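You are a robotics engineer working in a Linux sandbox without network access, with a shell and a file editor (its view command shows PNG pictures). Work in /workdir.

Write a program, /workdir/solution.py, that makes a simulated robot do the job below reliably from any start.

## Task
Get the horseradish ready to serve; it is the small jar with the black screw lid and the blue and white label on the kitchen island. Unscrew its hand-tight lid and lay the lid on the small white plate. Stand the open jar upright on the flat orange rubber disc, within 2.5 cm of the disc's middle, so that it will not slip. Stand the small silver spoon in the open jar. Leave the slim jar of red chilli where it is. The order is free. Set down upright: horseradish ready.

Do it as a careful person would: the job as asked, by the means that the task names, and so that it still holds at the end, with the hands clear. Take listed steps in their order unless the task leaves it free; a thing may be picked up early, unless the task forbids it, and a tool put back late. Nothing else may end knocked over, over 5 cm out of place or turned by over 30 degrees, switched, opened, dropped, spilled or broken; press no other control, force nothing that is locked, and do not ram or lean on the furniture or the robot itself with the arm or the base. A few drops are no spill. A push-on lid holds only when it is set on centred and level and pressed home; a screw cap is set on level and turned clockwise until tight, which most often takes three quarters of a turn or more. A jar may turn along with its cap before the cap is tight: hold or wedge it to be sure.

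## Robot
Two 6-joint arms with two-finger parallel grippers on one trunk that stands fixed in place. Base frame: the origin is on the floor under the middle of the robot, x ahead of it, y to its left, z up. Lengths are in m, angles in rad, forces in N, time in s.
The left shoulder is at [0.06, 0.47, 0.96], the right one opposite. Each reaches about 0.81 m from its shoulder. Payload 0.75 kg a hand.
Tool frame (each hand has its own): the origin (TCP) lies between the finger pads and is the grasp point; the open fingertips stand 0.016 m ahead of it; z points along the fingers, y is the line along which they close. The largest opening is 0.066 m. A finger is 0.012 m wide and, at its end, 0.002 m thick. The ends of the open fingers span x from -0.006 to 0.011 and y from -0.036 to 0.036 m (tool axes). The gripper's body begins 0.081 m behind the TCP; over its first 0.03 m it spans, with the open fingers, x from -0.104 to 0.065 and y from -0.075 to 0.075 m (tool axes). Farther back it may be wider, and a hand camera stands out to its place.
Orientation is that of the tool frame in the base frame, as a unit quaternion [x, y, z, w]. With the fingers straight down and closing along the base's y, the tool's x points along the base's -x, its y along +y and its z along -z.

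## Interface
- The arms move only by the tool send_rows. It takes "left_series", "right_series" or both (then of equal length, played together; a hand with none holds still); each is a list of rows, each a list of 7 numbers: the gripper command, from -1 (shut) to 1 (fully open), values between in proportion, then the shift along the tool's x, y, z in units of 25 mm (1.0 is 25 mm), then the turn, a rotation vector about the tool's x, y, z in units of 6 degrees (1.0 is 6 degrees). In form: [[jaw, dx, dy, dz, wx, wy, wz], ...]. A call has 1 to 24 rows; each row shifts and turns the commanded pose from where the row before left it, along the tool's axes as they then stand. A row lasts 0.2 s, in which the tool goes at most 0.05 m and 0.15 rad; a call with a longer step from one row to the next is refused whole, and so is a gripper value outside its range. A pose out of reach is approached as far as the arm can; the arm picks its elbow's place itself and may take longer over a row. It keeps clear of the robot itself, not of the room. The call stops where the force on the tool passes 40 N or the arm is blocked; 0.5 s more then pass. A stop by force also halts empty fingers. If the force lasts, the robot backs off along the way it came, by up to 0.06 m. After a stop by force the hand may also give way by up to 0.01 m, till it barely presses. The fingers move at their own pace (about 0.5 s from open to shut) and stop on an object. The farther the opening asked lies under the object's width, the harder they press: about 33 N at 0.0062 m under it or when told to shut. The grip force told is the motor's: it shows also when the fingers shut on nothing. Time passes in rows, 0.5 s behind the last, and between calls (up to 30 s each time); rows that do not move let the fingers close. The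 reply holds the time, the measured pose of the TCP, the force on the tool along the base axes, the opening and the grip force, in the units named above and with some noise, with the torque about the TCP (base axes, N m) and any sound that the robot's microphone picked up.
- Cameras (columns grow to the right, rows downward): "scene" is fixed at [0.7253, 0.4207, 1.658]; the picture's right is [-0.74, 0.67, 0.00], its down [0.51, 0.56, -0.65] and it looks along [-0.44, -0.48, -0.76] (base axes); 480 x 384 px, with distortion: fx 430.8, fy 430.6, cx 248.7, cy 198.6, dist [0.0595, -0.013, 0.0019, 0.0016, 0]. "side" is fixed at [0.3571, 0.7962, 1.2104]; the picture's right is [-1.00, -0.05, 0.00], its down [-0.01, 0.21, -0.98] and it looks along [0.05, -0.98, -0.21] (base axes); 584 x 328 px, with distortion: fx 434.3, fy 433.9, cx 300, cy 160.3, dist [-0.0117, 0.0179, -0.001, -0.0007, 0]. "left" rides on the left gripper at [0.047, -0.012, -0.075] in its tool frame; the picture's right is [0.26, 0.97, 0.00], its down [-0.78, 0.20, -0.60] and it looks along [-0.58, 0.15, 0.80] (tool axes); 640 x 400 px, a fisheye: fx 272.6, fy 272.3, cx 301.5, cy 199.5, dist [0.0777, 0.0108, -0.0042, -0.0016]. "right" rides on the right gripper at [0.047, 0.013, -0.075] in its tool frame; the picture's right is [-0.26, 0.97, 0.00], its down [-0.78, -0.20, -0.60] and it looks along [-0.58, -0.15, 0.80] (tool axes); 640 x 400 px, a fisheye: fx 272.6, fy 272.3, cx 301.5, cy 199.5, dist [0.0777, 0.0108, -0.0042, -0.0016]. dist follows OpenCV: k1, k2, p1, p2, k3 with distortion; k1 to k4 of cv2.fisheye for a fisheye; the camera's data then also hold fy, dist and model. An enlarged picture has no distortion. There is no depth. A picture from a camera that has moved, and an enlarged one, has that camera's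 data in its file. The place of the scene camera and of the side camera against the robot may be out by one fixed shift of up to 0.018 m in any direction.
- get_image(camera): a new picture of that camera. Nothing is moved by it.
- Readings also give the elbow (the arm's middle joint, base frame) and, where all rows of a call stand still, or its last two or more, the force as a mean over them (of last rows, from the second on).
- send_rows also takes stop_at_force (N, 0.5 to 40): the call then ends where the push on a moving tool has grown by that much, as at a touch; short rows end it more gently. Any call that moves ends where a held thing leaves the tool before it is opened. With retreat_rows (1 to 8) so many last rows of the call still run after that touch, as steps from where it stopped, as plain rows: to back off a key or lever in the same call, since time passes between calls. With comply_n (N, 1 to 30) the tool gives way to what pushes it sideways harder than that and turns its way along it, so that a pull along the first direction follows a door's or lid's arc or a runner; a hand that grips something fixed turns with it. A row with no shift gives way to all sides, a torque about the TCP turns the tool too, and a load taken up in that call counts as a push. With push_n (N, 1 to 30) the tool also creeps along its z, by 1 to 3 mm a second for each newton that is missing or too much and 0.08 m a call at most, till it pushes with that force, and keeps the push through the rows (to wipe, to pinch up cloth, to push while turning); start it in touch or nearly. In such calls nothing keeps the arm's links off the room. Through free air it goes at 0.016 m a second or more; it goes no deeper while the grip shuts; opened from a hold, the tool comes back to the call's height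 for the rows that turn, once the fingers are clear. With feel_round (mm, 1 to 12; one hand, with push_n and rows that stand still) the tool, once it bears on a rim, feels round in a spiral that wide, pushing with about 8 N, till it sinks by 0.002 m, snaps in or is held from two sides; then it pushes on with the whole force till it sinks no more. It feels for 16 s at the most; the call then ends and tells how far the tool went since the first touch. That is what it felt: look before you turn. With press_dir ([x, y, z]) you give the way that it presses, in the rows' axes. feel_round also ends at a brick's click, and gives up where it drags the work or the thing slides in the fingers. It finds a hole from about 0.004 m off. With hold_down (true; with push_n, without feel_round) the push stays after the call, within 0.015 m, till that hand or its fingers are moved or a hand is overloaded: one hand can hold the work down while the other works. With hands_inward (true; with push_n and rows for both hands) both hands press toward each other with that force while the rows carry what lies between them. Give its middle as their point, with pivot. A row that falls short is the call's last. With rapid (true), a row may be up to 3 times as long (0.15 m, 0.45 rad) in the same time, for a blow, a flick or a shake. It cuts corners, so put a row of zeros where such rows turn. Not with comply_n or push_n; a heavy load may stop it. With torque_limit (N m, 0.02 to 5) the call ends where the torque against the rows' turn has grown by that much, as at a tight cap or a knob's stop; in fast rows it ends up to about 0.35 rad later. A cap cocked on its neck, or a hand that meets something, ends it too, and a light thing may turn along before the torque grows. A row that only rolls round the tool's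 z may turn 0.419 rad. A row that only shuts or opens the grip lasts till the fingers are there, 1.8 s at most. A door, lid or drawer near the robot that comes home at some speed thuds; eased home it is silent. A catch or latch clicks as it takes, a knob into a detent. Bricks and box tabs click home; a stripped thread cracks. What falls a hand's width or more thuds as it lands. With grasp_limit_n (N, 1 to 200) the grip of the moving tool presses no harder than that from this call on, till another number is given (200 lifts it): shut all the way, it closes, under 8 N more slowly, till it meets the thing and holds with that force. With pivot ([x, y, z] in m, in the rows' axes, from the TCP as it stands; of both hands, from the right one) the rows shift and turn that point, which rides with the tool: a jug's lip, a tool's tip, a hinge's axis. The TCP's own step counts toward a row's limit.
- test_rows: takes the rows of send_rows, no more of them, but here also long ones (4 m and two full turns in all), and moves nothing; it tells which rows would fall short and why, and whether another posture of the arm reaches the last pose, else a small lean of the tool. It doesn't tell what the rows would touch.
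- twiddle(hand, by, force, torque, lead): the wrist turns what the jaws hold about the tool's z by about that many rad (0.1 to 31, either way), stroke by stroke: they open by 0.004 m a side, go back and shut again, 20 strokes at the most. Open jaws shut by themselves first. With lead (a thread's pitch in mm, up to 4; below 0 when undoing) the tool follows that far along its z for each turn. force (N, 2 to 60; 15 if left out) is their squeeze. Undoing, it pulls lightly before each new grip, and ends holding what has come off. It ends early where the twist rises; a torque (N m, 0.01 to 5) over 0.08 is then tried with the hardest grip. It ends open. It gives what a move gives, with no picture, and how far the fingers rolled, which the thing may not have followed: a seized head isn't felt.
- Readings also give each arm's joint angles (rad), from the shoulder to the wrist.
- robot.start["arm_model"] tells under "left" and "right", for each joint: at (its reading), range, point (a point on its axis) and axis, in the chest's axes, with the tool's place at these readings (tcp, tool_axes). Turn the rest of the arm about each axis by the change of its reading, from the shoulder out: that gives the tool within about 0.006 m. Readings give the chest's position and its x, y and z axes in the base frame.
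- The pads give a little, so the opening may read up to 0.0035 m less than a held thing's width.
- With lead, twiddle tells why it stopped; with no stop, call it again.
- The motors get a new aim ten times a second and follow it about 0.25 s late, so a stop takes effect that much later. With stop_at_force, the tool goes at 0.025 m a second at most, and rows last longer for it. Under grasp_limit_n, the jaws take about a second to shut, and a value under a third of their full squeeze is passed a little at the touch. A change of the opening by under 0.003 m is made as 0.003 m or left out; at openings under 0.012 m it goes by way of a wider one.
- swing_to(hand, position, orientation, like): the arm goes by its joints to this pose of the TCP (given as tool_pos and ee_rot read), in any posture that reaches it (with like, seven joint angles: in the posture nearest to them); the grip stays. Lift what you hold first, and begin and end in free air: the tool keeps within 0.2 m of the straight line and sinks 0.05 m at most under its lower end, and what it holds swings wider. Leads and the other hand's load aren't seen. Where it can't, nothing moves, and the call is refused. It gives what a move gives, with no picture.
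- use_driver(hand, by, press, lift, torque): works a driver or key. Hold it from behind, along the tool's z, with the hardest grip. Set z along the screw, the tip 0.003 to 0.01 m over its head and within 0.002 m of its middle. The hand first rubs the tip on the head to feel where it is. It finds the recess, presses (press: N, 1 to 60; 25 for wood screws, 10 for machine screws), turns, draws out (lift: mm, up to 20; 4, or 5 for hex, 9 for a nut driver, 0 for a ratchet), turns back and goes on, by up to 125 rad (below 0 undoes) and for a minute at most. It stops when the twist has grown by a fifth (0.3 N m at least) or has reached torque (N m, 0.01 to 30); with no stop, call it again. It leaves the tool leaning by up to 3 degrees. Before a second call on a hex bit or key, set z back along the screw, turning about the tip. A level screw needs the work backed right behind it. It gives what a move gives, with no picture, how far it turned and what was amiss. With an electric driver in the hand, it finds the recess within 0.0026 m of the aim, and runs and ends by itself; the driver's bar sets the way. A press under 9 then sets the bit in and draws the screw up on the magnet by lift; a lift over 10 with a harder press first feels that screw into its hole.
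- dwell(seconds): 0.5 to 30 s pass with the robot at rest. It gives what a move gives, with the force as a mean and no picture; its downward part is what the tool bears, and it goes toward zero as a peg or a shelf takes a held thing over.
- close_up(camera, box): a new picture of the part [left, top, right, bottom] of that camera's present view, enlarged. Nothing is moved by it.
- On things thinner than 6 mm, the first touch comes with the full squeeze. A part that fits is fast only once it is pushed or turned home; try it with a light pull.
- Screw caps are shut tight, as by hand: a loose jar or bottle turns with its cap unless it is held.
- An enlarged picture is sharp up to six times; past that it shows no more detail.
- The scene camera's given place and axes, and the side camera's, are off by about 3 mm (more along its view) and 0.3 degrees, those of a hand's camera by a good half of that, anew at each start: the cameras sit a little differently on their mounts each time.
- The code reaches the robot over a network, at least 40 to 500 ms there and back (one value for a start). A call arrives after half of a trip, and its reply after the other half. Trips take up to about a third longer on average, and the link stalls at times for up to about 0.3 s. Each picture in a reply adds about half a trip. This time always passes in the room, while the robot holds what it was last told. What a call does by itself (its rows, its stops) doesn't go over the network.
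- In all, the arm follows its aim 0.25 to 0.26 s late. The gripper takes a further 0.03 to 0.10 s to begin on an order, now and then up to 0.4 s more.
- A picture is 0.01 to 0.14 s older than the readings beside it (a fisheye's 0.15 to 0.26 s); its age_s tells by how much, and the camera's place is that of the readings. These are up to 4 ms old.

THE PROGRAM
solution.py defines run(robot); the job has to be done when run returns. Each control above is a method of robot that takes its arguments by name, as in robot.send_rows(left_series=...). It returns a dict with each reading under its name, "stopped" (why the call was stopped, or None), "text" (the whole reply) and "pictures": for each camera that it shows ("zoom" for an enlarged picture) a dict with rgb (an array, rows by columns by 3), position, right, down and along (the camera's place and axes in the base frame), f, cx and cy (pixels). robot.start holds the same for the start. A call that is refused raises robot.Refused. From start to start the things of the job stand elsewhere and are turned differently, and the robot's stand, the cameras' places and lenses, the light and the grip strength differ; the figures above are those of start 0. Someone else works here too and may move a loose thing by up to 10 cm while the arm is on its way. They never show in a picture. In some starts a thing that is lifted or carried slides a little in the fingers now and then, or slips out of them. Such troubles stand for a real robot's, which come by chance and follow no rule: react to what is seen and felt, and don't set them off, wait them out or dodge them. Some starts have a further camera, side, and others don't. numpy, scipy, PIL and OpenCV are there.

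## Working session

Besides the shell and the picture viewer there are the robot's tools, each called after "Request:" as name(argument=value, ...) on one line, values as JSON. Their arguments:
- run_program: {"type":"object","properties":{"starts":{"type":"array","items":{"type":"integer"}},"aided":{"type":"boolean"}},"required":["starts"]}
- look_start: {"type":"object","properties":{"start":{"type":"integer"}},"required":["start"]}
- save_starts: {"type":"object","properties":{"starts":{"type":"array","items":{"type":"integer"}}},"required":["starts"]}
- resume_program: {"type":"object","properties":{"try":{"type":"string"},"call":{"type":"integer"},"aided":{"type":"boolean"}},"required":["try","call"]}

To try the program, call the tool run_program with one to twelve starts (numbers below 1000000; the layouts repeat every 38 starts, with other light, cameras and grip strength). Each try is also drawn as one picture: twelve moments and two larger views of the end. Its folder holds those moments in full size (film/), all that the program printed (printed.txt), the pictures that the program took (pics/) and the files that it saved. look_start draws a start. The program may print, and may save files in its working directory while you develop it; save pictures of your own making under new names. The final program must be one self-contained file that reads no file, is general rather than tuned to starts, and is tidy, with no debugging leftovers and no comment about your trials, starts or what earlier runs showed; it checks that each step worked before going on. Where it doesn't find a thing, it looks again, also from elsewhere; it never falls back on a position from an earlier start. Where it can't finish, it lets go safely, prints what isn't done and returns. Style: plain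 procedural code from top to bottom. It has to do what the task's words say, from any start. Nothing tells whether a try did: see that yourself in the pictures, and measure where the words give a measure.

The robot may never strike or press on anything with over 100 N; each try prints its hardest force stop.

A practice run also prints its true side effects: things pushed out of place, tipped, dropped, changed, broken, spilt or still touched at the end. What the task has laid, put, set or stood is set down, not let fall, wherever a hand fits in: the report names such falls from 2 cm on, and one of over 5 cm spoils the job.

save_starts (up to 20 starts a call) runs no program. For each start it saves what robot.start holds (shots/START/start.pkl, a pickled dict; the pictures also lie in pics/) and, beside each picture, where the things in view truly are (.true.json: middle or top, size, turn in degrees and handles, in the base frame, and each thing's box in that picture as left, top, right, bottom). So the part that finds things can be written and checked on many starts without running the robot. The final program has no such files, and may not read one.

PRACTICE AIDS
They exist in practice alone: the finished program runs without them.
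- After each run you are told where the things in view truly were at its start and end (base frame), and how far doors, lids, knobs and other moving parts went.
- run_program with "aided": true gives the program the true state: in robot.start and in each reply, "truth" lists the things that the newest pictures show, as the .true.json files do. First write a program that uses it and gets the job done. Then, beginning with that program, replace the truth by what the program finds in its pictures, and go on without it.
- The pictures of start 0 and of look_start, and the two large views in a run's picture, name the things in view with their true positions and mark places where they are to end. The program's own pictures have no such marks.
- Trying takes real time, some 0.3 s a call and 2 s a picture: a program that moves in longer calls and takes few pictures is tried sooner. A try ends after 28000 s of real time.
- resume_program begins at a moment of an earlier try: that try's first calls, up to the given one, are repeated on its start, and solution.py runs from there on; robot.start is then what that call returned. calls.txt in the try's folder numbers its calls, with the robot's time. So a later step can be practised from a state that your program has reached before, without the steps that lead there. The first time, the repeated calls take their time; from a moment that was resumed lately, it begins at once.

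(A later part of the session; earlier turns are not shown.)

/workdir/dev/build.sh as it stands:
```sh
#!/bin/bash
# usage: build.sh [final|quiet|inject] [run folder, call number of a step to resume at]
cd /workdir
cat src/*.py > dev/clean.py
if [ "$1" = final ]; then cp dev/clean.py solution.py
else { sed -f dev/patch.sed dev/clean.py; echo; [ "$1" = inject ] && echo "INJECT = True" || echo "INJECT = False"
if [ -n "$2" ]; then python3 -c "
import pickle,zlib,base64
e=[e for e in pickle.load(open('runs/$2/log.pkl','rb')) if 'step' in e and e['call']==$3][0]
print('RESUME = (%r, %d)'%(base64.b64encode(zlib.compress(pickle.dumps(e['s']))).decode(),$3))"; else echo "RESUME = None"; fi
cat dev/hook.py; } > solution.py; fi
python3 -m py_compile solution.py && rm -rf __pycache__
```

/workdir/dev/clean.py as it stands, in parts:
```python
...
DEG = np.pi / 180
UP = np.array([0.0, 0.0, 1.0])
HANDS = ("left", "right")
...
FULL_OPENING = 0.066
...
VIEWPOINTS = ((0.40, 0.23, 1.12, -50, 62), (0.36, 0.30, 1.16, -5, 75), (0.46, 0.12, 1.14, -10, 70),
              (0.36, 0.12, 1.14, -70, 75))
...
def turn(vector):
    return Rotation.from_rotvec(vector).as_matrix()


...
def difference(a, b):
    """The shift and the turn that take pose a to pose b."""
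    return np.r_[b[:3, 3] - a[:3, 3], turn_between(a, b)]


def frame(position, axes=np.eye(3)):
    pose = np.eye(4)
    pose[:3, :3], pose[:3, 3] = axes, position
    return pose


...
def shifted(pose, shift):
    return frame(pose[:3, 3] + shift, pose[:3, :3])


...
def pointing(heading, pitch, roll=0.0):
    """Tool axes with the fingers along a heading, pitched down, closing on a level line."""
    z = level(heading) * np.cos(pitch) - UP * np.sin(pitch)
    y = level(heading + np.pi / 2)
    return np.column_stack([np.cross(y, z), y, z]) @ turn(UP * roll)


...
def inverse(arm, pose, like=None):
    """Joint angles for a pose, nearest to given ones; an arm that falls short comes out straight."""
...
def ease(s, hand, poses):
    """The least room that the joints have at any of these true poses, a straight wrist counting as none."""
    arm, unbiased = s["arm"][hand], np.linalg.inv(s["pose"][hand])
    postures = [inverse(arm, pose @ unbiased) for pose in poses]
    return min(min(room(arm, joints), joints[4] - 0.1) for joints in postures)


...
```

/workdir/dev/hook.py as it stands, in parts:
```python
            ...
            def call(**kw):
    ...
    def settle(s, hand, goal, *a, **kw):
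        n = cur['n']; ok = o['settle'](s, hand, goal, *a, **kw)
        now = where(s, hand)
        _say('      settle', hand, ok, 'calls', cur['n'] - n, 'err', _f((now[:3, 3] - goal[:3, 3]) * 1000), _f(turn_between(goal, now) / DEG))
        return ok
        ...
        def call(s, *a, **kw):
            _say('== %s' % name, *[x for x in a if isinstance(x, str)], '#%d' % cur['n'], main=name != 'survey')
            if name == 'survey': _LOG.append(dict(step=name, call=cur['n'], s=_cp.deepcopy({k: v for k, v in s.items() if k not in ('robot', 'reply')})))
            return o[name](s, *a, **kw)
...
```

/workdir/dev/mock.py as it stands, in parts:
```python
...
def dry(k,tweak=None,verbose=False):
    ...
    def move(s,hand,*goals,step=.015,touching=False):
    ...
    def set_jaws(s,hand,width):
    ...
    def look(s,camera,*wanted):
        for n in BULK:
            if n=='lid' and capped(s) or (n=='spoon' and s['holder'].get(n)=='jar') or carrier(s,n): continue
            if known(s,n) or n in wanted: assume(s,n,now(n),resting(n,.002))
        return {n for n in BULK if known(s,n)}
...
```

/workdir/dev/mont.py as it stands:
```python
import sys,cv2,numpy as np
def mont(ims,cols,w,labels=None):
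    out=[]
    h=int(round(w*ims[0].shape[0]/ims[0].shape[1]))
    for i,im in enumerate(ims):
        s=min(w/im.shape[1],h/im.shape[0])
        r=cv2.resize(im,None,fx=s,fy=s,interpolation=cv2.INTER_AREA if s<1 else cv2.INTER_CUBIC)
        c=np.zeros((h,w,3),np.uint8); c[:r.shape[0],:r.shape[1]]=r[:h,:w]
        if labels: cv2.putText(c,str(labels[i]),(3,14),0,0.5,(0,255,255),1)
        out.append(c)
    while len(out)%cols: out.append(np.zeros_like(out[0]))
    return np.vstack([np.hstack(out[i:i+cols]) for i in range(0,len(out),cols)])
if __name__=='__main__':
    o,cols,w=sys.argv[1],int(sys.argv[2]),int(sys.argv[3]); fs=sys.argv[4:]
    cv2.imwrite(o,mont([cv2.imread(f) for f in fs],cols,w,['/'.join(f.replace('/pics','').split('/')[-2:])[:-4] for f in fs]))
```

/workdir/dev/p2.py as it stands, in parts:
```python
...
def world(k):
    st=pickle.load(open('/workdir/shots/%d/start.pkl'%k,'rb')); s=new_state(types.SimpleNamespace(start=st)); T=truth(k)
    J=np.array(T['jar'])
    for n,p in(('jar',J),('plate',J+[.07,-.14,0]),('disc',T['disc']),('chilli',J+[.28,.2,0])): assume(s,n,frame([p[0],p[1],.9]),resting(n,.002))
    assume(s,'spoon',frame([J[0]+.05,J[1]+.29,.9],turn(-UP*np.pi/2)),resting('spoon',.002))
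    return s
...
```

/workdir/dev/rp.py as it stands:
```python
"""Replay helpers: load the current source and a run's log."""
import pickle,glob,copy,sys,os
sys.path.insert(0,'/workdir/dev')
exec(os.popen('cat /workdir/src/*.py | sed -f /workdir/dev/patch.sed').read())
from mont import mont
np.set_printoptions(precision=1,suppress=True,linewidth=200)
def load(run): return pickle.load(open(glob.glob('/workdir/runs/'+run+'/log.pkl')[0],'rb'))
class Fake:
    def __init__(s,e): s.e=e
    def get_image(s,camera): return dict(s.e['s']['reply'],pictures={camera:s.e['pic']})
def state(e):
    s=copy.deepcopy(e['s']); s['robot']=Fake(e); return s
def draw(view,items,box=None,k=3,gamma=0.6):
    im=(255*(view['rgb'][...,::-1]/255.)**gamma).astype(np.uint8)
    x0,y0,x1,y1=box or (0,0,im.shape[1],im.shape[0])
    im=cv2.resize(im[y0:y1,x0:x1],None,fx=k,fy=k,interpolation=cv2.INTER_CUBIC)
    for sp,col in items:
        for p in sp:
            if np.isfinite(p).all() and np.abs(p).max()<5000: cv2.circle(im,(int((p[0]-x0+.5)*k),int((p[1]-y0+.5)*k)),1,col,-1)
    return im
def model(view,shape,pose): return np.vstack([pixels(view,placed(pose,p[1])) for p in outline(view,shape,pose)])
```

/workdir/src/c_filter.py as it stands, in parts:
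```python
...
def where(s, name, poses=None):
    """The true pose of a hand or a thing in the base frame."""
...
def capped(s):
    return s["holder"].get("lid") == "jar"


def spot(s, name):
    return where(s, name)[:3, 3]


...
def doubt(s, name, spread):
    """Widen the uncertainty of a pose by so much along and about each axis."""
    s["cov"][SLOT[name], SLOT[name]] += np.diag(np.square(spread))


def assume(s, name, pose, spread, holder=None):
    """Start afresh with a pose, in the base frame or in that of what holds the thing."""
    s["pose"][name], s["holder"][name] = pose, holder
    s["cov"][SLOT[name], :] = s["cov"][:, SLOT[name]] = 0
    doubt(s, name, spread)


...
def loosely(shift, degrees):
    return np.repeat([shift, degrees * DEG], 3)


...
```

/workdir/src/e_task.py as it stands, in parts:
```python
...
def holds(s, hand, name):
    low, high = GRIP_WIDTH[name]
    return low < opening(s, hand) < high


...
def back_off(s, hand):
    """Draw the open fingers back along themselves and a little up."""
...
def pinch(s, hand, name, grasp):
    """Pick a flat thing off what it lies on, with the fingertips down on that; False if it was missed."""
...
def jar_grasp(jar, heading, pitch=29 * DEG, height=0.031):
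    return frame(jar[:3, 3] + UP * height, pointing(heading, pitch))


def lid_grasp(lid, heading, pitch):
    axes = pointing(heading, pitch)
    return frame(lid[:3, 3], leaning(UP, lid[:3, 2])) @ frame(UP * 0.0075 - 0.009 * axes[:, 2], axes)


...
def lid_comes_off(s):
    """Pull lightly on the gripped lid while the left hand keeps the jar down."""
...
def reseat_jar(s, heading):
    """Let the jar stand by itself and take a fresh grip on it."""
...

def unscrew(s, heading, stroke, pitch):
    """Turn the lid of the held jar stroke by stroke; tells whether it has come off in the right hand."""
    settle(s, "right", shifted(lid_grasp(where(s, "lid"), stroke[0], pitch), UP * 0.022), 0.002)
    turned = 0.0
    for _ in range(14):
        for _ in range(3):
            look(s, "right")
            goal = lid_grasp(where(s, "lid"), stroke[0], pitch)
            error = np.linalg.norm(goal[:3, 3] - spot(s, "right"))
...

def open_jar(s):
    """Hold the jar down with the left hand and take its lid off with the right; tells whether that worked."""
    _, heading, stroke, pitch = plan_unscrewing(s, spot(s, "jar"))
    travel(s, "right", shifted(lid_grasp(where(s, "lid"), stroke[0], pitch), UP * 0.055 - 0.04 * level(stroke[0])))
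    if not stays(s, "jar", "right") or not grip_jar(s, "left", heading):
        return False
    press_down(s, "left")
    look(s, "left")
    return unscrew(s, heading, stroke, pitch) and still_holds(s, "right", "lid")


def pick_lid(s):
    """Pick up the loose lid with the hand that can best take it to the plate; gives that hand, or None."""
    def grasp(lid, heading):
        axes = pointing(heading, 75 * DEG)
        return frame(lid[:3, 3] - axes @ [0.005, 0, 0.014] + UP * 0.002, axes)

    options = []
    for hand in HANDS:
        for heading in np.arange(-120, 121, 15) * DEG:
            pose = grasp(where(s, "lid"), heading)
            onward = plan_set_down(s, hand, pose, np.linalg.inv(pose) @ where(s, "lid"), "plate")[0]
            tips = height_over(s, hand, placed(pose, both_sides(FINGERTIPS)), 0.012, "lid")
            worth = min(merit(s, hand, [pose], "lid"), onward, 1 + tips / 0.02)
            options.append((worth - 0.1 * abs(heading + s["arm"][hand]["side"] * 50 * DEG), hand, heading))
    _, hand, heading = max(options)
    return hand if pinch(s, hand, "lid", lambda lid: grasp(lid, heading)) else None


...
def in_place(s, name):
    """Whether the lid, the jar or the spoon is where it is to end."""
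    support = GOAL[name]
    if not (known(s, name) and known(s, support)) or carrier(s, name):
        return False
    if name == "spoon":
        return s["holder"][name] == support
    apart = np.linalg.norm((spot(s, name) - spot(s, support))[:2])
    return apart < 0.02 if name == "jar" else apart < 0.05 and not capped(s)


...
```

```bash
cd /workdir && python3 - <<'EOF'
p='src/e_task.py'; t=open(p).read()
a=t.index('def unscrew('); b=t.index('def open_jar')
new='''def stroke_arc(s, span):
    """Poses that turn the gripped lid by span about its axis, or as far as is easy for the arm; and that angle."""
    lid = where(s, "lid")
    grip = np.linalg.inv(lid) @ where(s, "right")
    arc = [lid @ frame(np.zeros(3), turn(UP * angle)) @ grip for angle in np.linspace(0, span, 13)]
    while len(arc) > 7 and ease(s, "right", arc[-1:]) < 0.15:
        arc.pop()
    return arc, span * (len(arc) - 1) / 12


def unscrew(s, heading, stroke, pitch):
    """Turn the lid of the held jar stroke by stroke; tells whether it has come off in the right hand.

    After three quarters of a turn the strokes are short, and each ends with a light pull.
    """
    settle(s, "right", shifted(lid_grasp(where(s, "lid"), stroke[0], pitch), UP * 0.022), 0.002)
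    turned = 0.0
    for _ in range(20):
        for _ in range(3):
            look(s, "right")
            goal = lid_grasp(where(s, "lid"), stroke[0], pitch)
            error = np.linalg.norm(goal[:3, 3] - spot(s, "right"))
            settle(s, "right", goal, 0.0015)
            if error < 0.008:
                break
        set_jaws(s, "right", 0)
        if holds(s, "right", "lid"):
            in_hand = np.linalg.inv(where(s, "right")) @ where(s, "lid")
            arc, angle = stroke_arc(s, np.clip(270 * DEG - turned, 30 * DEG, stroke[1] - stroke[0]))
            move(s, "right", *arc[1:], touching=True)
            turned += angle
            if turned > 280 * DEG and holds(s, "right", "lid") and lid_comes_off(s):
                assume(s, "lid", in_hand, loosely(0.002, 2), "right")
                return True
            set_jaws(s, "right", FULL_OPENING)
            move(s, "right", *arc[::-1], step=0.025)
        else:
            set_jaws(s, "right", FULL_OPENING)
        doubt(s, "jar", [0.002, 0.001, 0.003, DEG, 2.5 * DEG, DEG])
        doubt(s, "lid", [0.0002, 0.0002, 0.0007, 0.003, 0.003, 0])
        for hand in HANDS:
            doubt(s, hand, loosely(0.0007, 0.3))
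        look(s, "left")
        slid = difference(where(s, "left"), jar_grasp(where(s, "jar"), heading))
        if np.linalg.norm(slid[:2]) > 0.006 or where(s, "jar")[2, 2] < np.cos(4 * DEG):
            if not reseat_jar(s, heading):
                break
    back_off(s, "right")
    return False


'''
open(p,'w').write(t[:a]+new+t[b:])
EOF
cd dev; cat > m4.py <<'EOF'
"""Least elbow bend (read) and wrist room seen in each run, by hand and call."""
from rp import *
for f in sorted(glob.glob('/workdir/runs/%s_*/moves.pkl'%sys.argv[1])):
    M=[m for m in pickle.load(open(f,'rb')) if 'goal' in m]; out=[]
    for h in HANDS:
        m=min((m for m in M if m['hand']==h),key=lambda m:m['after'][2]); w=min((m for m in M if m['hand']==h),key=lambda m:m['after'][4]); 
        out.append('%s bend %.2f #%d%s q5 %.2f #%d'%(h[0],m['after'][2]-.196,m['call'],'t'*m['touching'],w['after'][4],w['call']))
    print(f.split('/')[-2][9:],' | '.join(out))
EOF
export OMP_NUM_THREADS=1; python3 m4.py '01[12]' | awk '$4<0.5 || $7<0.25 || $12<0.5 || $15<0.25'; python3 -c "
from mock import *
print([dry(k) for k in (0,9,36,1,14)])"
```

```text
39 l bend 0.51 #17 q5 0.38 #118 | r bend 0.43 #60t q5 1.09 #31
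44 l bend 0.28 #129 q5 0.39 #109 | r bend 0.53 #57t q5 1.00 #37
48 l bend 0.58 #17 q5 0.35 #79 | r bend 0.44 #62t q5 0.46 #104
52 l bend 0.52 #16 q5 0.38 #248 | r bend 0.42 #60t q5 0.42 #98
57 l bend 0.12 #131 q5 0.37 #71 | r bend 0.25 #133 q5 0.91 #27
66 l bend 0.65 #81 q5 0.47 #129 | r bend 0.40 #96 q5 0.77 #38
74 l bend 0.44 #13 q5 0.37 #94 | r bend 0.44 #74t q5 0.80 #70
47 l bend 0.32 #117 q5 0.49 #103 | r bend 0.44 #81t q5 0.84 #75
52 l bend 0.54 #13 q5 0.39 #8 | r bend 0.46 #63t q5 0.42 #107
53 l bend 0.59 #77 q5 0.29 #119 | r bend 0.40 #106 q5 0.90 #30
54 l bend 0.52 #16 q5 0.37 #10 | r bend 0.25 #69t q5 1.11 #31
62 l bend 0.13 #107 q5 0.45 #80 | r bend 0.27 #105 q5 0.85 #30
64 l bend 0.59 #17 q5 0.33 #10 | r bend 0.45 #113 q5 1.05 #31
86 l bend 0.58 #15 q5 0.36 #11 | r bend 0.48 #56t q5 0.48 #96
['L J S', 'L J S', 'L J S', 'L J S', 'L J fetch_jar S']
```

```bash
cd /workdir/dev; OMP_NUM_THREADS=1 python3 - <<'EOF'
from p2 import *
np.set_printoptions(precision=2)
s=world(0)
for v in list(VIEWPOINTS)+[(0.43,0.14,1.11,-10,62),(0.44,0.15,1.11,-10,60),(0.36,0.14,1.12,-70,70)]:
    p=frame(v[:3],pointing(v[3]*DEG,v[4]*DEG)); print(v,'%.2f'%ease(s,'left',[p]),inverse(s['arm']['left'],p))
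EOF
grep -n "find" ../runs/011_start{44,57}/log.txt | cut -c1-80; grep -c "" /dev/null; for r in ../runs/01[012]_*; do grep -h "== find" $r/log.txt | awk -v r=${r##*/} '{print r,$3,$4}'; done | tr '\n' ';'
```

```text
(0.4, 0.23, 1.12, -50, 62) 0.70 [ 0.54 -0.1   1.57  0.16  1.22 -0.35]
(0.36, 0.3, 1.16, -5, 75) 0.56 [ 0.59 -0.16  1.43 -0.12  1.64  0.48]
(0.46, 0.12, 1.14, -10, 70) 0.04 [ 0.79  0.58  0.47 -0.21  1.8   0.54]
(0.36, 0.12, 1.14, -70, 75) 0.37 [ 0.82  0.24  1.01  0.1   1.65 -0.38]
(0.43, 0.14, 1.11, -10, 62) 0.48 [ 0.85  0.22  1.2  -0.3   1.34  0.68]
(0.44, 0.15, 1.11, -10, 60) 0.51 [ 0.82  0.19  1.24 -0.32  1.29  0.67]
(0.36, 0.14, 1.12, -70, 70) 0.53 [ 0.77  0.1   1.29  0.15  1.44 -0.45]
../runs/011_start44/log.txt:156:== find left spoon #122
../runs/011_start57/log.txt:156:== find left spoon #124
0
010_start12 left spoon;010_start17 right jar;010_start7 left spoon;010_start8 left spoon;010_start9 left spoon;011_start44 left spoon;011_start53 left spoon;011_start57 left spoon;011_start70 right jar;012_start47 left spoon;012_start52 left spoon;012_start62 right jar;
```

```bash
cd /workdir && sed -i 's/(0.46, 0.12, 1.14, -10, 70)/(0.44, 0.15, 1.11, -10, 60)/' src/a_head.py && dev/build.sh inject && echo ok
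```

```text
ok
```

Request:
run_program(starts=[85,79,62,112], aided=true)

```text
start 85: the program ran to its end; ended at 608 s after 262 calls; force stops 0; side effects: none; picture: runs/014_start85/film.png
truly, at the start (base frame, m): horseradish jar middle [0.52, -0.1, 0.943], turned 180.0 degrees; rubber jar ring middle [0.63, 0.008, 0.901], turned 163.0 degrees; coffee spoon middle [0.57, 0.19, 0.903], turned -90.0 degrees; mustard jar top [0.52, -0.1, 0.904], turned 180.0 degrees; lid middle [0.52, -0.1, 0.983], turned 180.0 degrees; small plate middle [0.59, -0.24, 0.911], turned 180.0 degrees
truly, at the end (base frame, m): horseradish jar middle [0.633, 0.008, 0.946], turned 180.0 degrees; rubber jar ring middle [0.63, 0.008, 0.901], turned 163.0 degrees; coffee spoon middle [0.631, 0.012, 0.966], turned -64.0 degrees; mustard jar top [0.633, 0.008, 0.907], turned 180.0 degrees; small plate middle [0.59, -0.241, 0.911], turned -179.0 degrees; lid middle [0.62, -0.251, 0.911], turned 72.0 degrees; herb jar middle [0.8, 0.1, 0.942], turned 180.0 degrees
truly, parts that move: right stool seat slides from 0 (shut) to 140 (open) mm: 135 at the start, 135 to 135 on the way, 135 at the end
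00; == jar_to_disc #101; == fetch_jar #101; >> #111 STOP DROP jar; == jar_to_disc #121; == fetch_jar #121; == lid_to_plate #151; == pick_lid #151; close_in -> False; == spoon_to_jar #165; == line_up_spoon left #178; == line_up_spoon left #180; >> #183 STOP DROP spoon; still_holds -> False; spoon_and_jar_show -> False; == spoon_to_jar #191; ** #194 spoon MOVED [625.0 120.0 902.0] [685.0 176.0 902.0] yaw -4.0 tilt 179; close_in -> False; == find left spoon #205; == spoon_to_jar #210; == line_up_spoon left #229; == line_up_spoon left #231; == line_up_spoon left #233; calls 262 real 2244 s cpu 168

start 79: the program ran to its end; ended at 443 s after 185 calls; force stops 0; side effects: none; picture: runs/014_start79/film.png
truly, at the start (base frame, m): horseradish jar middle [0.42, -0.1, 0.943], turned -180.0 degrees; rubber jar ring middle [0.563, -0.052, 0.901], turned 132.0 degrees; coffee spoon middle [0.47, 0.19, 0.903], turned -90.0 degrees; mustard jar top [0.42, -0.1, 0.904], turned -180.0 degrees; lid middle [0.42, -0.1, 0.983], turned 180.0 degrees; small plate middle [0.49, -0.24, 0.911], turned -180.0 degrees
truly, at the end (base frame, m): horseradish jar middle [0.564, -0.052, 0.946], turned -170.0 degrees; rubber jar ring middle [0.564, -0.055, 0.901], turned 132.0 degrees; coffee spoon middle [0.578, -0.053, 0.974], turned -133.0 degrees; mustard jar top [0.564, -0.052, 0.907], turned -170.0 degrees; lid middle [0.475, -0.201, 0.916], turned 118.0 degrees; small plate middle [0.49, -0.24, 0.911], turned 180.0 degrees; herb jar middle [0.7, 0.1, 0.942], turned -180.0 degrees
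truly, parts that move: right stool seat slides from 0 (shut) to 140 (open) mm: 135 at the start, 135 to 135 on the way, 135 at the end
== lid_to_plate #5; >> #60 STOP DROP lid; still_holds -> False; == find right lid #73; == jar_to_disc #74; == fetch_jar #74; >> #82 STOP DROP jar; == jar_to_disc #92; == fetch_jar #92; == spoon_to_jar #126; == line_up_spoon left #138; >> #141 STOP DROP spoon; still_holds -> False; spoon_and_jar_show -> False; == spoon_to_jar #149; == line_up_spoon left #164; calls 185 real 1728 s cpu 115

start 62: the program ran to its end; ended at 503 s after 225 calls; force stops 0; side effects: none; picture: runs/014_start62/film.png
truly, at the start (base frame, m): horseradish jar middle [0.47, -0.1, 0.943], turned -180.0 degrees; rubber jar ring middle [0.493, 0.059, 0.901], turned 4.0 degrees; coffee spoon middle [0.52, 0.19, 0.903], turned -90.0 degrees; mustard jar top [0.47, -0.1, 0.904], turned -180.0 degrees; lid middle [0.47, -0.1, 0.983], turned 180.0 degrees; small plate middle [0.54, -0.24, 0.911], turned -180.0 degrees
truly, at the end (base frame, m): horseradish jar middle [0.494, 0.061, 0.946], turned 179.0 degrees; rubber jar ring middle [0.493, 0.061, 0.901], turned 3.0 degrees; coffee spoon middle [0.502, 0.05, 0.973], turned 97.0 degrees; mustard jar top [0.494, 0.061, 0.907], turned 179.0 degrees; lid middle [0.525, -0.197, 0.917], turned 120.0 degrees; small plate middle [0.538, -0.242, 0.911], turned 177.0 degrees; herb jar middle [0.75, 0.1, 0.942], turned -180.0 degrees
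truly, parts that move: right stool seat slides from 0 (shut) to 140 (open) mm: 135 at the start, 135 to 135 on the way, 135 at the end
OP lid; still_holds -> False; == find right lid #88; == jar_to_disc #89; == fetch_jar #89; >> #102 STOP DROP jar; == jar_to_disc #112; == fetch_jar #112; == lid_to_plate #142; == pick_lid #142; ** #147 plate MOVED [537.0 -241.0 911.0] [535.0 -236.0 924.0] yaw 175.0 tilt 14; close_in -> False; ** #153 plate MOVED [536.0 -236.0 924.0] [538.0 -242.0 911.0] yaw 177.0 tilt 0; == spoon_to_jar #158; == line_up_spoon left #173; >> #176 STOP DROP spoon; >> #176 heard: thud; still_holds -> False; spoon_and_jar_show -> False; == spoon_to_jar #184; == line_up_spoon left #201; calls 225 real 1881 s cpu 118

start 112: the program ran to its end; ended at 806 s after 321 calls; force stops 0; side effects: none; picture: runs/014_start112/film.png
truly, at the start (base frame, m): horseradish jar middle [0.52, -0.1, 0.943], turned 180.0 degrees; rubber jar ring middle [0.639, 0.046, 0.901], turned 107.0 degrees; coffee spoon middle [0.57, 0.19, 0.903], turned -90.0 degrees; mustard jar top [0.52, -0.1, 0.904], turned 180.0 degrees; lid middle [0.52, -0.1, 0.983], turned 180.0 degrees; small plate middle [0.59, -0.24, 0.911], turned 180.0 degrees
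truly, at the end (base frame, m): horseradish jar middle [0.638, 0.046, 0.946], turned 174.0 degrees; rubber jar ring middle [0.639, 0.046, 0.901], turned 107.0 degrees; coffee spoon middle [0.648, 0.035, 0.974], turned 143.0 degrees; mustard jar top [0.638, 0.046, 0.907], turned 174.0 degrees; lid middle [0.546, -0.152, 0.923], turned 85.0 degrees; small plate middle [0.59, -0.24, 0.911], turned 180.0 degrees
truly, parts that move: right stool seat slides from 0 (shut) to 140 (open) mm: 135 at the start, 135 to 135 on the way, 135 at the end
Not done: the lid is not on the plate.
16; == jar_to_disc #133; == fetch_jar #133; >> #141 STOP DROP jar; == find right lid #151; == lid_to_plate #168; == pick_lid #168; close_in -> False; == lid_to_plate #176; == pick_lid #176; close_in -> False; == lid_to_plate #184; == pick_lid #184; close_in -> False; == jar_to_disc #192; == fetch_jar #192; == spoon_to_jar #225; == line_up_spoon left #245; >> #248 STOP DROP spoon; >> #248 heard: thud; still_holds -> False; spoon_and_jar_show -> False; == spoon_to_jar #256; close_in -> False; == find left spoon #266; == spoon_to_jar #284; == line_up_spoon left #300; calls 321 real 2988 s cpu 248
```

```bash
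cd /workdir && grep -A4 "== line_up" runs/014_start85/log.txt | grep -v "^--" | sed -e 's/plate[+-][0-9]* //; s/disc[+-][0-9]* //; s/lid[+-][0-9]* //; s/chill[+-][0-9]* //; s/inn\[[^]]*\]//; s/chilli\[[^]]*\] t0//' | cut -c1-140 | head -24; for r in 85 79 62 112; do grep -c "lid_comes_off -> False" runs/014_start$r/log.txt; done | tr '\n' ' '; cd dev; OMP_NUM_THREADS=1 python3 m4.py 014
```

```text
== line_up_spoon left #178
      #179 right 15 at [553.8 -156.5 1075.0] op 66.0 other [575.7 243.2 936.9] op 10.2
L58 #180 t395 r MISSED {'jar'} | ojar-62/12/32 |  ERR jar[2.8 6.5 0.5] t0 spoon[1.6 6.9 -0.0] t0 lid[23.0 9.8 -12.2] t0
== line_up_spoon left #180
      #181 right 20 at [466.4 -14.5 1079.4] op 66.0 other [575.5 243.6 937.0] op 10.2
L59 #182 t402 r | ojar+38/42/45 spoon+94/37 |  ERR jar[3.9 7.7 0.5] t0 spoon[2.5 7.4 -0.6] t0 lid[23.4 10.7 -12.0] t0
   >> #183 STOP DROP spoon
      #183 left 42 at [579.1 135.0 994.0] op 0.0 other [459.3 -14.4 1080.0] op 66.0
== line_up_spoon left #229
      #230 right 14 at [543.8 -147.0 1068.4] op 66.0 other [634.5 183.2 937.1] op 10.2
L77 #231 t528 r MISSED {'jar'} | ojar-65/18/38 spoon-34/41 |  ERR jar[4.4 7.9 0.8] t0 spoon[0.2 11.4 0.1] t179  lid[24.4 10.7 -12.4] t0
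== line_up_spoon left #231
      #232 right 10 at [558.4 -200.9 1076.9] op 66.0 other [634.7 183.1 937.8] op 10.2
L78 #233 t533 r MISSED {'jar'} | ojar-49/8/31 spoon-38/39 |  ERR jar[4.4 7.9 0.8] t0 spoon[0.4 12.2 -0.0] t179 lid[24.3 10.7 -12.5] t0 
== line_up_spoon left #233
      #234 right 10 at [542.5 -149.0 1066.0] op 66.0 other [634.7 182.6 938.5] op 10.2
L79 #235 t538 r | ojar+65/20/43 spoon-32/35 |  ERR jar[4.4 8.0 0.8] t0 spoon[0.5 11.9 0.8] t179  lid[24.3 10.7 -12.5] t0
      #237 left 42 at [598.8 92.8 1116.8] op 10.2 other [541.5 -149.8 1070.5] op 66.0
L80 #238 t550 l | spoon- |  ERR jar[4.6 7.9 0.9] t0 spoon[5.6 9.3 2.0] t76 lid[23.6 10.3 -11.8] t0 
0 0 0 0 112 l bend 0.31 #250 q5 0.29 #312 | r bend 0.09 #260 q5 0.81 #51
62 l bend 0.30 #178 q5 0.44 #212 | r bend 0.60 #58t q5 0.84 #26
79 l bend 0.62 #102 q5 0.39 #79 | r bend 0.91 #44t q5 0.77 #165
85 l bend 0.43 #13 q5 0.36 #145 | r bend 0.04 #155 q5 0.85 #31
```

```bash
cd /workdir/dev && OMP_NUM_THREADS=1 python3 - <<'EOF'
from rp import *
L=load('014_start85')
for i in (58,77,78,79):
    print(i,[(n,ok,None if f is None else np.round(f['shares']*100)) for n,ok,f in L[i]['fits'] if n=='open jar'])
EOF
OMP_NUM_THREADS=1 python3 ov2.py /tmp/o.png 3 420 014_85:58,78,79:jar
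```

```text
58 [('open jar', np.False_, array([56., 12., 26.])), ('open jar', np.False_, array([56., 12., 26.])), ('open jar', np.False_, array([27., 37., 25.])), ('open jar', np.False_, array([62., 12., 32.]))]
77 [('open jar', np.False_, array([45., 15., 35.])), ('open jar', np.False_, array([50., 18., 28.])), ('open jar', np.False_, array([65., 18., 38.]))]
78 [('open jar', np.False_, array([49.,  8., 31.])), ('open jar', np.False_, array([49.,  8., 31.]))]
79 [('open jar', np.False_, array([65., 20., 43.])), ('open jar', np.True_, array([65., 20., 43.]))]
```

View /tmp/o.png

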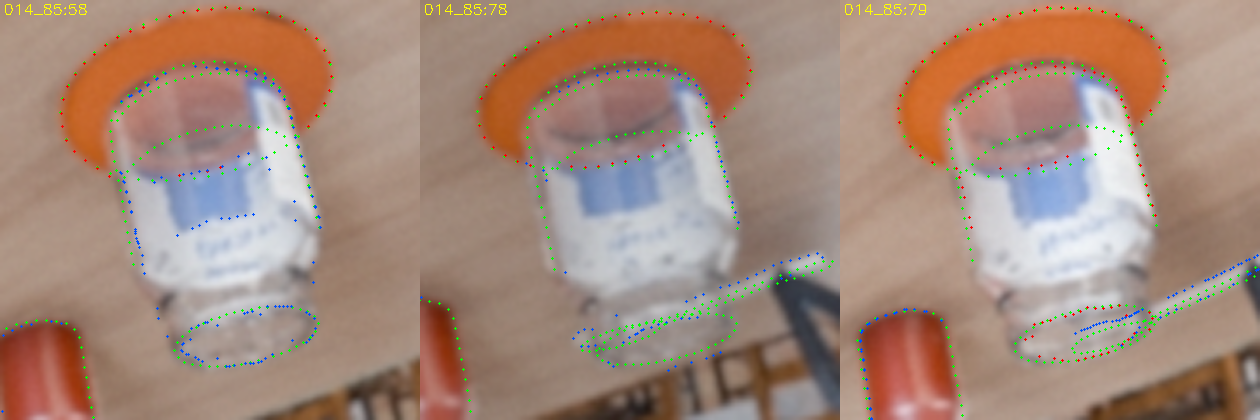

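```bash
cd /workdir && python3 - <<'EOF'
p='src/e_task.py'; t=open(p).read()
t=t.replace("apart < 0.05 and not capped(s)","apart < 0.06 and not capped(s)")
t=t.replace('''            options.append((worth - 0.1 * abs(heading + s["arm"][hand]["side"] * 50 * DEG), hand, heading))
    _, hand, heading = max(options)
    return hand if pinch(s, hand, "lid", lambda lid: grasp(lid, heading)) else None
''','''            options.append((worth - 0.1 * abs(heading + s["arm"][hand]["side"] * 50 * DEG), worth, hand, heading))
    _, worth, hand, heading = max(options)
    return hand if worth > -0.1 and pinch(s, hand, "lid", lambda lid: grasp(lid, heading)) else None
''')
open(p,'w').write(t)
EOF
dev/build.sh quiet; cd dev; OMP_NUM_THREADS=1 python3 -c "
from mock import *
print([dry(k) for k in (23,11)])"
```

```text
['L J S', 'L J S']
```

Request:
run_program(starts=[61,63,67,69,71,72,73,75,49,123,150,51], aided=true)

```text
start 61: the program ran to its end; ended at 393 s after 170 calls; force stops 0; side effects: none; picture: runs/015_start61/film.png
truly, at the start (base frame, m): horseradish jar middle [0.42, -0.05, 0.943], turned 180.0 degrees; rubber jar ring middle [0.425, 0.081, 0.901], turned -13.0 degrees; coffee spoon middle [0.47, 0.24, 0.903], turned -90.0 degrees; mustard jar top [0.42, -0.05, 0.904], turned 180.0 degrees; lid middle [0.42, -0.05, 0.983], turned 180.0 degrees; small plate middle [0.49, -0.19, 0.911], turned 180.0 degrees; herb jar middle [0.7, 0.15, 0.942], turned 180.0 degrees
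truly, at the end (base frame, m): horseradish jar middle [0.426, 0.08, 0.946], turned -179.0 degrees; rubber jar ring middle [0.425, 0.081, 0.901], turned -13.0 degrees; coffee spoon middle [0.43, 0.077, 0.967], turned 147.0 degrees; mustard jar top [0.426, 0.08, 0.907], turned -179.0 degrees; lid middle [0.488, -0.189, 0.911], turned 117.0 degrees; small plate middle [0.491, -0.189, 0.911], turned 180.0 degrees; herb jar middle [0.7, 0.15, 0.942], turned 180.0 degrees
truly, parts that move: right stool seat slides from 0 (shut) to 140 (open) mm: 135 at the start, 135 to 135 on the way, 135 at the end
== lid_to_plate #5; == find right jar #12; == lid_to_plate #13; == find right jar #20; == lid_to_plate #42; == jar_to_disc #116; == spoon_to_jar #134; == line_up_spoon left #148; calls 170 real 1350 s cpu 114

start 63: the program ran to its end; ended at 383 s after 142 calls; force stops 0; side effects: none; picture: runs/015_start63/film.png
truly, at the start (base frame, m): horseradish jar middle [0.42, -0.1, 0.943], turned 180.0 degrees; rubber jar ring middle [0.554, -0.056, 0.901], turned 37.0 degrees; coffee spoon middle [0.47, 0.19, 0.903], turned -90.0 degrees; mustard jar top [0.42, -0.1, 0.904], turned 180.0 degrees; lid middle [0.42, -0.1, 0.983], turned 180.0 degrees; small plate middle [0.49, -0.24, 0.911], turned 180.0 degrees
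truly, at the end (base frame, m): horseradish jar middle [0.556, -0.058, 0.946], turned -165.0 degrees; rubber jar ring middle [0.554, -0.056, 0.901], turned 37.0 degrees; coffee spoon middle [0.557, -0.063, 0.966], turned 88.0 degrees; mustard jar top [0.556, -0.058, 0.907], turned -165.0 degrees; lid middle [0.493, -0.235, 0.911], turned 114.0 degrees; small plate middle [0.49, -0.24, 0.911], turned 180.0 degrees; herb jar middle [0.7, 0.1, 0.942], turned 180.0 degrees
truly, parts that move: right stool seat slides from 0 (shut) to 140 (open) mm: 135 at the start, 135 to 135 on the way, 135 at the end
== lid_to_plate #5; == jar_to_disc #73; == spoon_to_jar #89; ** #92 spoon MOVED [470.0 190.0 903.0] [416.0 217.0 903.0] yaw -91.0 tilt 0; close_in -> False; == find left spoon #99; == spoon_to_jar #104; == line_up_spoon left #116; calls 142 real 1299 s cpu 99

start 67: the program ran to its end; ended at 286 s after 124 calls; force stops 0; side effects: none; picture: runs/015_start67/film.png
truly, at the start (base frame, m): horseradish jar middle [0.47, -0.15, 0.943], turned 180.0 degrees; rubber jar ring middle [0.591, -0.029, 0.901], turned -105.0 degrees; coffee spoon middle [0.52, 0.14, 0.903], turned -90.0 degrees; mustard jar top [0.47, -0.15, 0.904], turned 180.0 degrees; lid middle [0.47, -0.15, 0.983], turned 180.0 degrees; small plate middle [0.54, -0.29, 0.911], turned 180.0 degrees
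truly, at the end (base frame, m): horseradish jar middle [0.591, -0.031, 0.946], turned -174.0 degrees; rubber jar ring middle [0.591, -0.029, 0.901], turned -105.0 degrees; coffee spoon middle [0.597, -0.045, 0.974], turned 115.0 degrees; mustard jar top [0.591, -0.031, 0.907], turned -174.0 degrees; lid middle [0.544, -0.292, 0.911], turned 115.0 degrees; small plate middle [0.539, -0.29, 0.911], turned 180.0 degrees; herb jar middle [0.75, 0.05, 0.942], turned 180.0 degrees
truly, parts that move: right stool seat slides from 0 (shut) to 140 (open) mm: 135 at the start, 135 to 135 on the way, 135 at the end
== lid_to_plate #5; == jar_to_disc #75; == spoon_to_jar #91; == line_up_spoon left #103; calls 124 real 1053 s cpu 80

start 69: the program ran to its end; ended at 306 s after 143 calls; force stops 0; side effects: none; picture: runs/015_start69/film.png
truly, at the start (base frame, m): horseradish jar middle [0.42, -0.05, 0.943], turned -180.0 degrees; rubber jar ring middle [0.47, 0.075, 0.901], turned 21.0 degrees; coffee spoon middle [0.47, 0.24, 0.903], turned -90.0 degrees; mustard jar top [0.42, -0.05, 0.904], turned -180.0 degrees; lid middle [0.42, -0.05, 0.983], turned 180.0 degrees; small plate middle [0.49, -0.19, 0.911], turned -180.0 degrees
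truly, at the end (base frame, m): horseradish jar middle [0.47, 0.075, 0.946], turned -143.0 degrees; rubber jar ring middle [0.47, 0.075, 0.901], turned 21.0 degrees; coffee spoon middle [0.477, 0.062, 0.974], turned 105.0 degrees; mustard jar top [0.47, 0.075, 0.907], turned -143.0 degrees; lid middle [0.489, -0.185, 0.911], turned 121.0 degrees; small plate middle [0.49, -0.19, 0.911], turned 180.0 degrees; herb jar middle [0.7, 0.15, 0.942], turned -180.0 degrees
truly, parts that move: right stool seat slides from 0 (shut) to 140 (open) mm: 135 at the start, 135 to 135 on the way, 135 at the end
== find right jar #5; == lid_to_plate #10; == jar_to_disc #88; == spoon_to_jar #109; == line_up_spoon left #122; calls 143 real 1108 s cpu 80

start 71: the program ran to its end; ended at 350 s after 132 calls; force stops 0; side effects: none; picture: runs/015_start71/film.png
truly, at the start (base frame, m): horseradish jar middle [0.42, -0.1, 0.943], turned 180.0 degrees; rubber jar ring middle [0.59, 0.051, 0.901], turned 21.0 degrees; coffee spoon middle [0.47, 0.19, 0.903], turned -90.0 degrees; mustard jar top [0.42, -0.1, 0.904], turned 180.0 degrees; lid middle [0.42, -0.1, 0.983], turned 180.0 degrees; small plate middle [0.49, -0.24, 0.911], turned 180.0 degrees
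truly, at the end (base frame, m): horseradish jar middle [0.595, 0.054, 0.946], turned -164.0 degrees; rubber jar ring middle [0.59, 0.051, 0.901], turned 21.0 degrees; coffee spoon middle [0.598, 0.05, 0.967], turned 115.0 degrees; mustard jar top [0.595, 0.054, 0.907], turned -164.0 degrees; lid middle [0.491, -0.236, 0.911], turned 118.0 degrees; small plate middle [0.49, -0.24, 0.911], turned 180.0 degrees; herb jar middle [0.7, 0.1, 0.942], turned 180.0 degrees
truly, parts that move: right stool seat slides from 0 (shut) to 140 (open) mm: 135 at the start, 135 to 135 on the way, 135 at the end
== lid_to_plate #5; == jar_to_disc #76; == spoon_to_jar #93; == line_up_spoon left #111; calls 132 real 1207 s cpu 82

start 72: the program ran to its end; ended at 362 s after 163 calls; force stops 0; side effects: none; picture: runs/015_start72/film.png
truly, at the start (base frame, m): horseradish jar middle [0.42, -0.05, 0.943], turned -180.0 degrees; rubber jar ring middle [0.557, 0.145, 0.901], turned -83.0 degrees; coffee spoon middle [0.47, 0.24, 0.903], turned -90.0 degrees; mustard jar top [0.42, -0.05, 0.904], turned -180.0 degrees; lid middle [0.42, -0.05, 0.983], turned 180.0 degrees; small plate middle [0.49, -0.19, 0.911], turned -180.0 degrees; herb jar middle [0.7, 0.15, 0.942], turned -180.0 degrees
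truly, at the end (base frame, m): horseradish jar middle [0.558, 0.145, 0.946], turned 177.0 degrees; rubber jar ring middle [0.557, 0.145, 0.901], turned -83.0 degrees; coffee spoon middle [0.56, 0.139, 0.966], turned 99.0 degrees; mustard jar top [0.558, 0.145, 0.907], turned 177.0 degrees; lid middle [0.489, -0.187, 0.911], turned 117.0 degrees; small plate middle [0.49, -0.19, 0.911], turned 180.0 degrees; herb jar middle [0.7, 0.15, 0.942], turned -180.0 degrees
truly, parts that move: right stool seat slides from 0 (shut) to 140 (open) mm: 135 at the start, 135 to 135 on the way, 135 at the end
== lid_to_plate #5; == find right jar #12; == lid_to_plate #34; == jar_to_disc #110; == spoon_to_jar #129; == line_up_spoon left #142; calls 163 real 1299 s cpu 109

start 73: the program ran to its end; ended at 286 s after 130 calls; force stops 0; side effects: none; picture: runs/015_start73/film.png
truly, at the start (base frame, m): horseradish jar middle [0.42, -0.1, 0.943], turned 180.0 degrees; rubber jar ring middle [0.584, 0.046, 0.901], turned -176.0 degrees; coffee spoon middle [0.47, 0.19, 0.903], turned -90.0 degrees; mustard jar top [0.42, -0.1, 0.904], turned 180.0 degrees; lid middle [0.42, -0.1, 0.983], turned 180.0 degrees; small plate middle [0.49, -0.24, 0.911], turned 180.0 degrees
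truly, at the end (base frame, m): horseradish jar middle [0.585, 0.046, 0.946], turned -169.0 degrees; rubber jar ring middle [0.584, 0.046, 0.901], turned -176.0 degrees; coffee spoon middle [0.587, 0.041, 0.966], turned 119.0 degrees; mustard jar top [0.585, 0.046, 0.907], turned -169.0 degrees; lid middle [0.493, -0.232, 0.911], turned 119.0 degrees; small plate middle [0.491, -0.239, 0.911], turned 180.0 degrees; herb jar middle [0.7, 0.1, 0.942], turned 180.0 degrees
truly, parts that move: right stool seat slides from 0 (shut) to 140 (open) mm: 135 at the start, 135 to 135 on the way, 135 at the end
== lid_to_plate #5; == jar_to_disc #76; == spoon_to_jar #93; == line_up_spoon left #109; calls 130 real 1041 s cpu 78

start 75: the program ran to its end; ended at 304 s after 127 calls; force stops 0; side effects: none; picture: runs/015_start75/film.png
truly, at the start (base frame, m): horseradish jar middle [0.42, -0.1, 0.943], turned -180.0 degrees; rubber jar ring middle [0.582, 0.134, 0.901], turned 33.0 degrees; coffee spoon middle [0.47, 0.19, 0.903], turned -90.0 degrees; mustard jar top [0.42, -0.1, 0.904], turned -180.0 degrees; lid middle [0.42, -0.1, 0.983], turned 180.0 degrees; small plate middle [0.49, -0.24, 0.911], turned -180.0 degrees
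truly, at the end (base frame, m): horseradish jar middle [0.587, 0.139, 0.946], turned -174.0 degrees; rubber jar ring middle [0.582, 0.134, 0.901], turned 33.0 degrees; coffee spoon middle [0.592, 0.136, 0.967], turned 143.0 degrees; mustard jar top [0.587, 0.139, 0.907], turned -174.0 degrees; lid middle [0.491, -0.234, 0.911], turned 119.0 degrees; small plate middle [0.49, -0.24, 0.911], turned 180.0 degrees; herb jar middle [0.7, 0.1, 0.942], turned -180.0 degrees
truly, parts that move: right stool seat slides from 0 (shut) to 140 (open) mm: 135 at the start, 135 to 135 on the way, 135 at the end
== lid_to_plate #5; == jar_to_disc #71; == spoon_to_jar #88; == line_up_spoon left #103; calls 127 real 1100 s cpu 81

start 49: the program ran to its end; ended at 297 s after 137 calls; force stops 0; side effects: none; picture: runs/015_start49/film.png
truly, at the start (base frame, m): horseradish jar middle [0.42, -0.1, 0.943], turned -180.0 degrees; rubber jar ring middle [0.615, -0.012, 0.901], turned -62.0 degrees; coffee spoon middle [0.47, 0.19, 0.903], turned -90.0 degrees; mustard jar top [0.42, -0.1, 0.904], turned -180.0 degrees; lid middle [0.42, -0.1, 0.983], turned 180.0 degrees; small plate middle [0.49, -0.24, 0.911], turned -180.0 degrees
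truly, at the end (base frame, m): horseradish jar middle [0.614, -0.015, 0.946], turned -143.0 degrees; rubber jar ring middle [0.615, -0.012, 0.901], turned -62.0 degrees; coffee spoon middle [0.611, -0.012, 0.967], turned -68.0 degrees; mustard jar top [0.614, -0.015, 0.907], turned -143.0 degrees; lid middle [0.492, -0.242, 0.911], turned 117.0 degrees; small plate middle [0.49, -0.24, 0.911], turned 180.0 degrees; herb jar middle [0.7, 0.1, 0.942], turned -180.0 degrees
truly, parts that move: right stool seat slides from 0 (shut) to 140 (open) mm: 135 at the start, 135 to 135 on the way, 135 at the end
== lid_to_plate #5; == jar_to_disc #81; == spoon_to_jar #98; == line_up_spoon left #116; calls 137 real 1054 s cpu 78

start 123: the program ran to its end; ended at 318 s after 144 calls; force stops 0; side effects: none; picture: runs/015_start123/film.png
truly, at the start (base frame, m): horseradish jar middle [0.52, -0.1, 0.943], turned 180.0 degrees; rubber jar ring middle [0.63, 0.008, 0.901], turned 163.0 degrees; coffee spoon middle [0.57, 0.19, 0.903], turned -90.0 degrees; mustard jar top [0.52, -0.1, 0.904], turned 180.0 degrees; lid middle [0.52, -0.1, 0.983], turned 180.0 degrees
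truly, at the end (base frame, m): horseradish jar middle [0.629, 0.007, 0.946], turned -156.0 degrees; rubber jar ring middle [0.63, 0.008, 0.901], turned 163.0 degrees; coffee spoon middle [0.629, 0.011, 0.967], turned -74.0 degrees; mustard jar top [0.629, 0.007, 0.907], turned -156.0 degrees; lid middle [0.592, -0.241, 0.911], turned 89.0 degrees; small plate middle [0.589, -0.24, 0.911], turned -180.0 degrees
truly, parts that move: right stool seat slides from 0 (shut) to 140 (open) mm: 135 at the start, 135 to 135 on the way, 135 at the end
== lid_to_plate #6; == jar_to_disc #88; == spoon_to_jar #107; == line_up_spoon left #119; calls 144 real 1153 s cpu 83

start 150: the program ran to its end; ended at 383 s after 151 calls; force stops 0; side effects: none; picture: runs/015_start150/film.png
truly, at the start (base frame, m): horseradish jar middle [0.52, -0.1, 0.943], turned 180.0 degrees; rubber jar ring middle [0.639, 0.046, 0.901], turned 107.0 degrees; coffee spoon middle [0.57, 0.19, 0.903], turned -90.0 degrees; mustard jar top [0.52, -0.1, 0.904], turned 180.0 degrees; lid middle [0.52, -0.1, 0.983], turned 180.0 degrees
truly, at the end (base frame, m): horseradish jar middle [0.639, 0.045, 0.946], turned -166.0 degrees; rubber jar ring middle [0.639, 0.046, 0.901], turned 107.0 degrees; coffee spoon middle [0.635, 0.047, 0.967], turned -48.0 degrees; mustard jar top [0.639, 0.045, 0.907], turned -166.0 degrees; lid middle [0.592, -0.244, 0.911], turned 98.0 degrees; small plate middle [0.59, -0.24, 0.911], turned 180.0 degrees; herb jar middle [0.8, 0.1, 0.942], turned 180.0 degrees
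truly, parts that move: right stool seat slides from 0 (shut) to 140 (open) mm: 135 at the start, 135 to 135 on the way, 135 at the end
== lid_to_plate #6; == jar_to_disc #85; == spoon_to_jar #103; ** #106 spoon MOVED [570.0 190.0 903.0] [559.0 96.0 903.0] yaw -90.0 tilt 0; close_in -> False; == find left spoon #113; == spoon_to_jar #114; == line_up_spoon left #128; calls 151 real 1349 s cpu 98

start 51: the program ran to its end; ended at 319 s after 144 calls; force stops 0; side effects: none; picture: runs/015_start51/film.png
truly, at the start (base frame, m): horseradish jar middle [0.42, -0.1, 0.943], turned -180.0 degrees; rubber jar ring middle [0.517, -0.042, 0.901], turned -174.0 degrees; coffee spoon middle [0.47, 0.19, 0.903], turned -90.0 degrees; mustard jar top [0.42, -0.1, 0.904], turned -180.0 degrees; lid middle [0.42, -0.1, 0.983], turned 180.0 degrees; small plate middle [0.49, -0.24, 0.911], turned -180.0 degrees
truly, at the end (base frame, m): horseradish jar middle [0.519, -0.042, 0.946], turned -179.0 degrees; rubber jar ring middle [0.517, -0.042, 0.901], turned -174.0 degrees; coffee spoon middle [0.524, -0.055, 0.974], turned 136.0 degrees; mustard jar top [0.519, -0.042, 0.907], turned -179.0 degrees; lid middle [0.488, -0.24, 0.911], turned 118.0 degrees; small plate middle [0.489, -0.24, 0.911], turned 180.0 degrees; herb jar middle [0.7, 0.1, 0.942], turned -180.0 degrees
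truly, parts that move: right stool seat slides from 0 (shut) to 140 (open) mm: 135 at the start, 135 to 135 on the way, 135 at the end
== lid_to_plate #5; == jar_to_disc #89; == spoon_to_jar #106; == line_up_spoon left #119; calls 144 real 1151 s cpu 81
```

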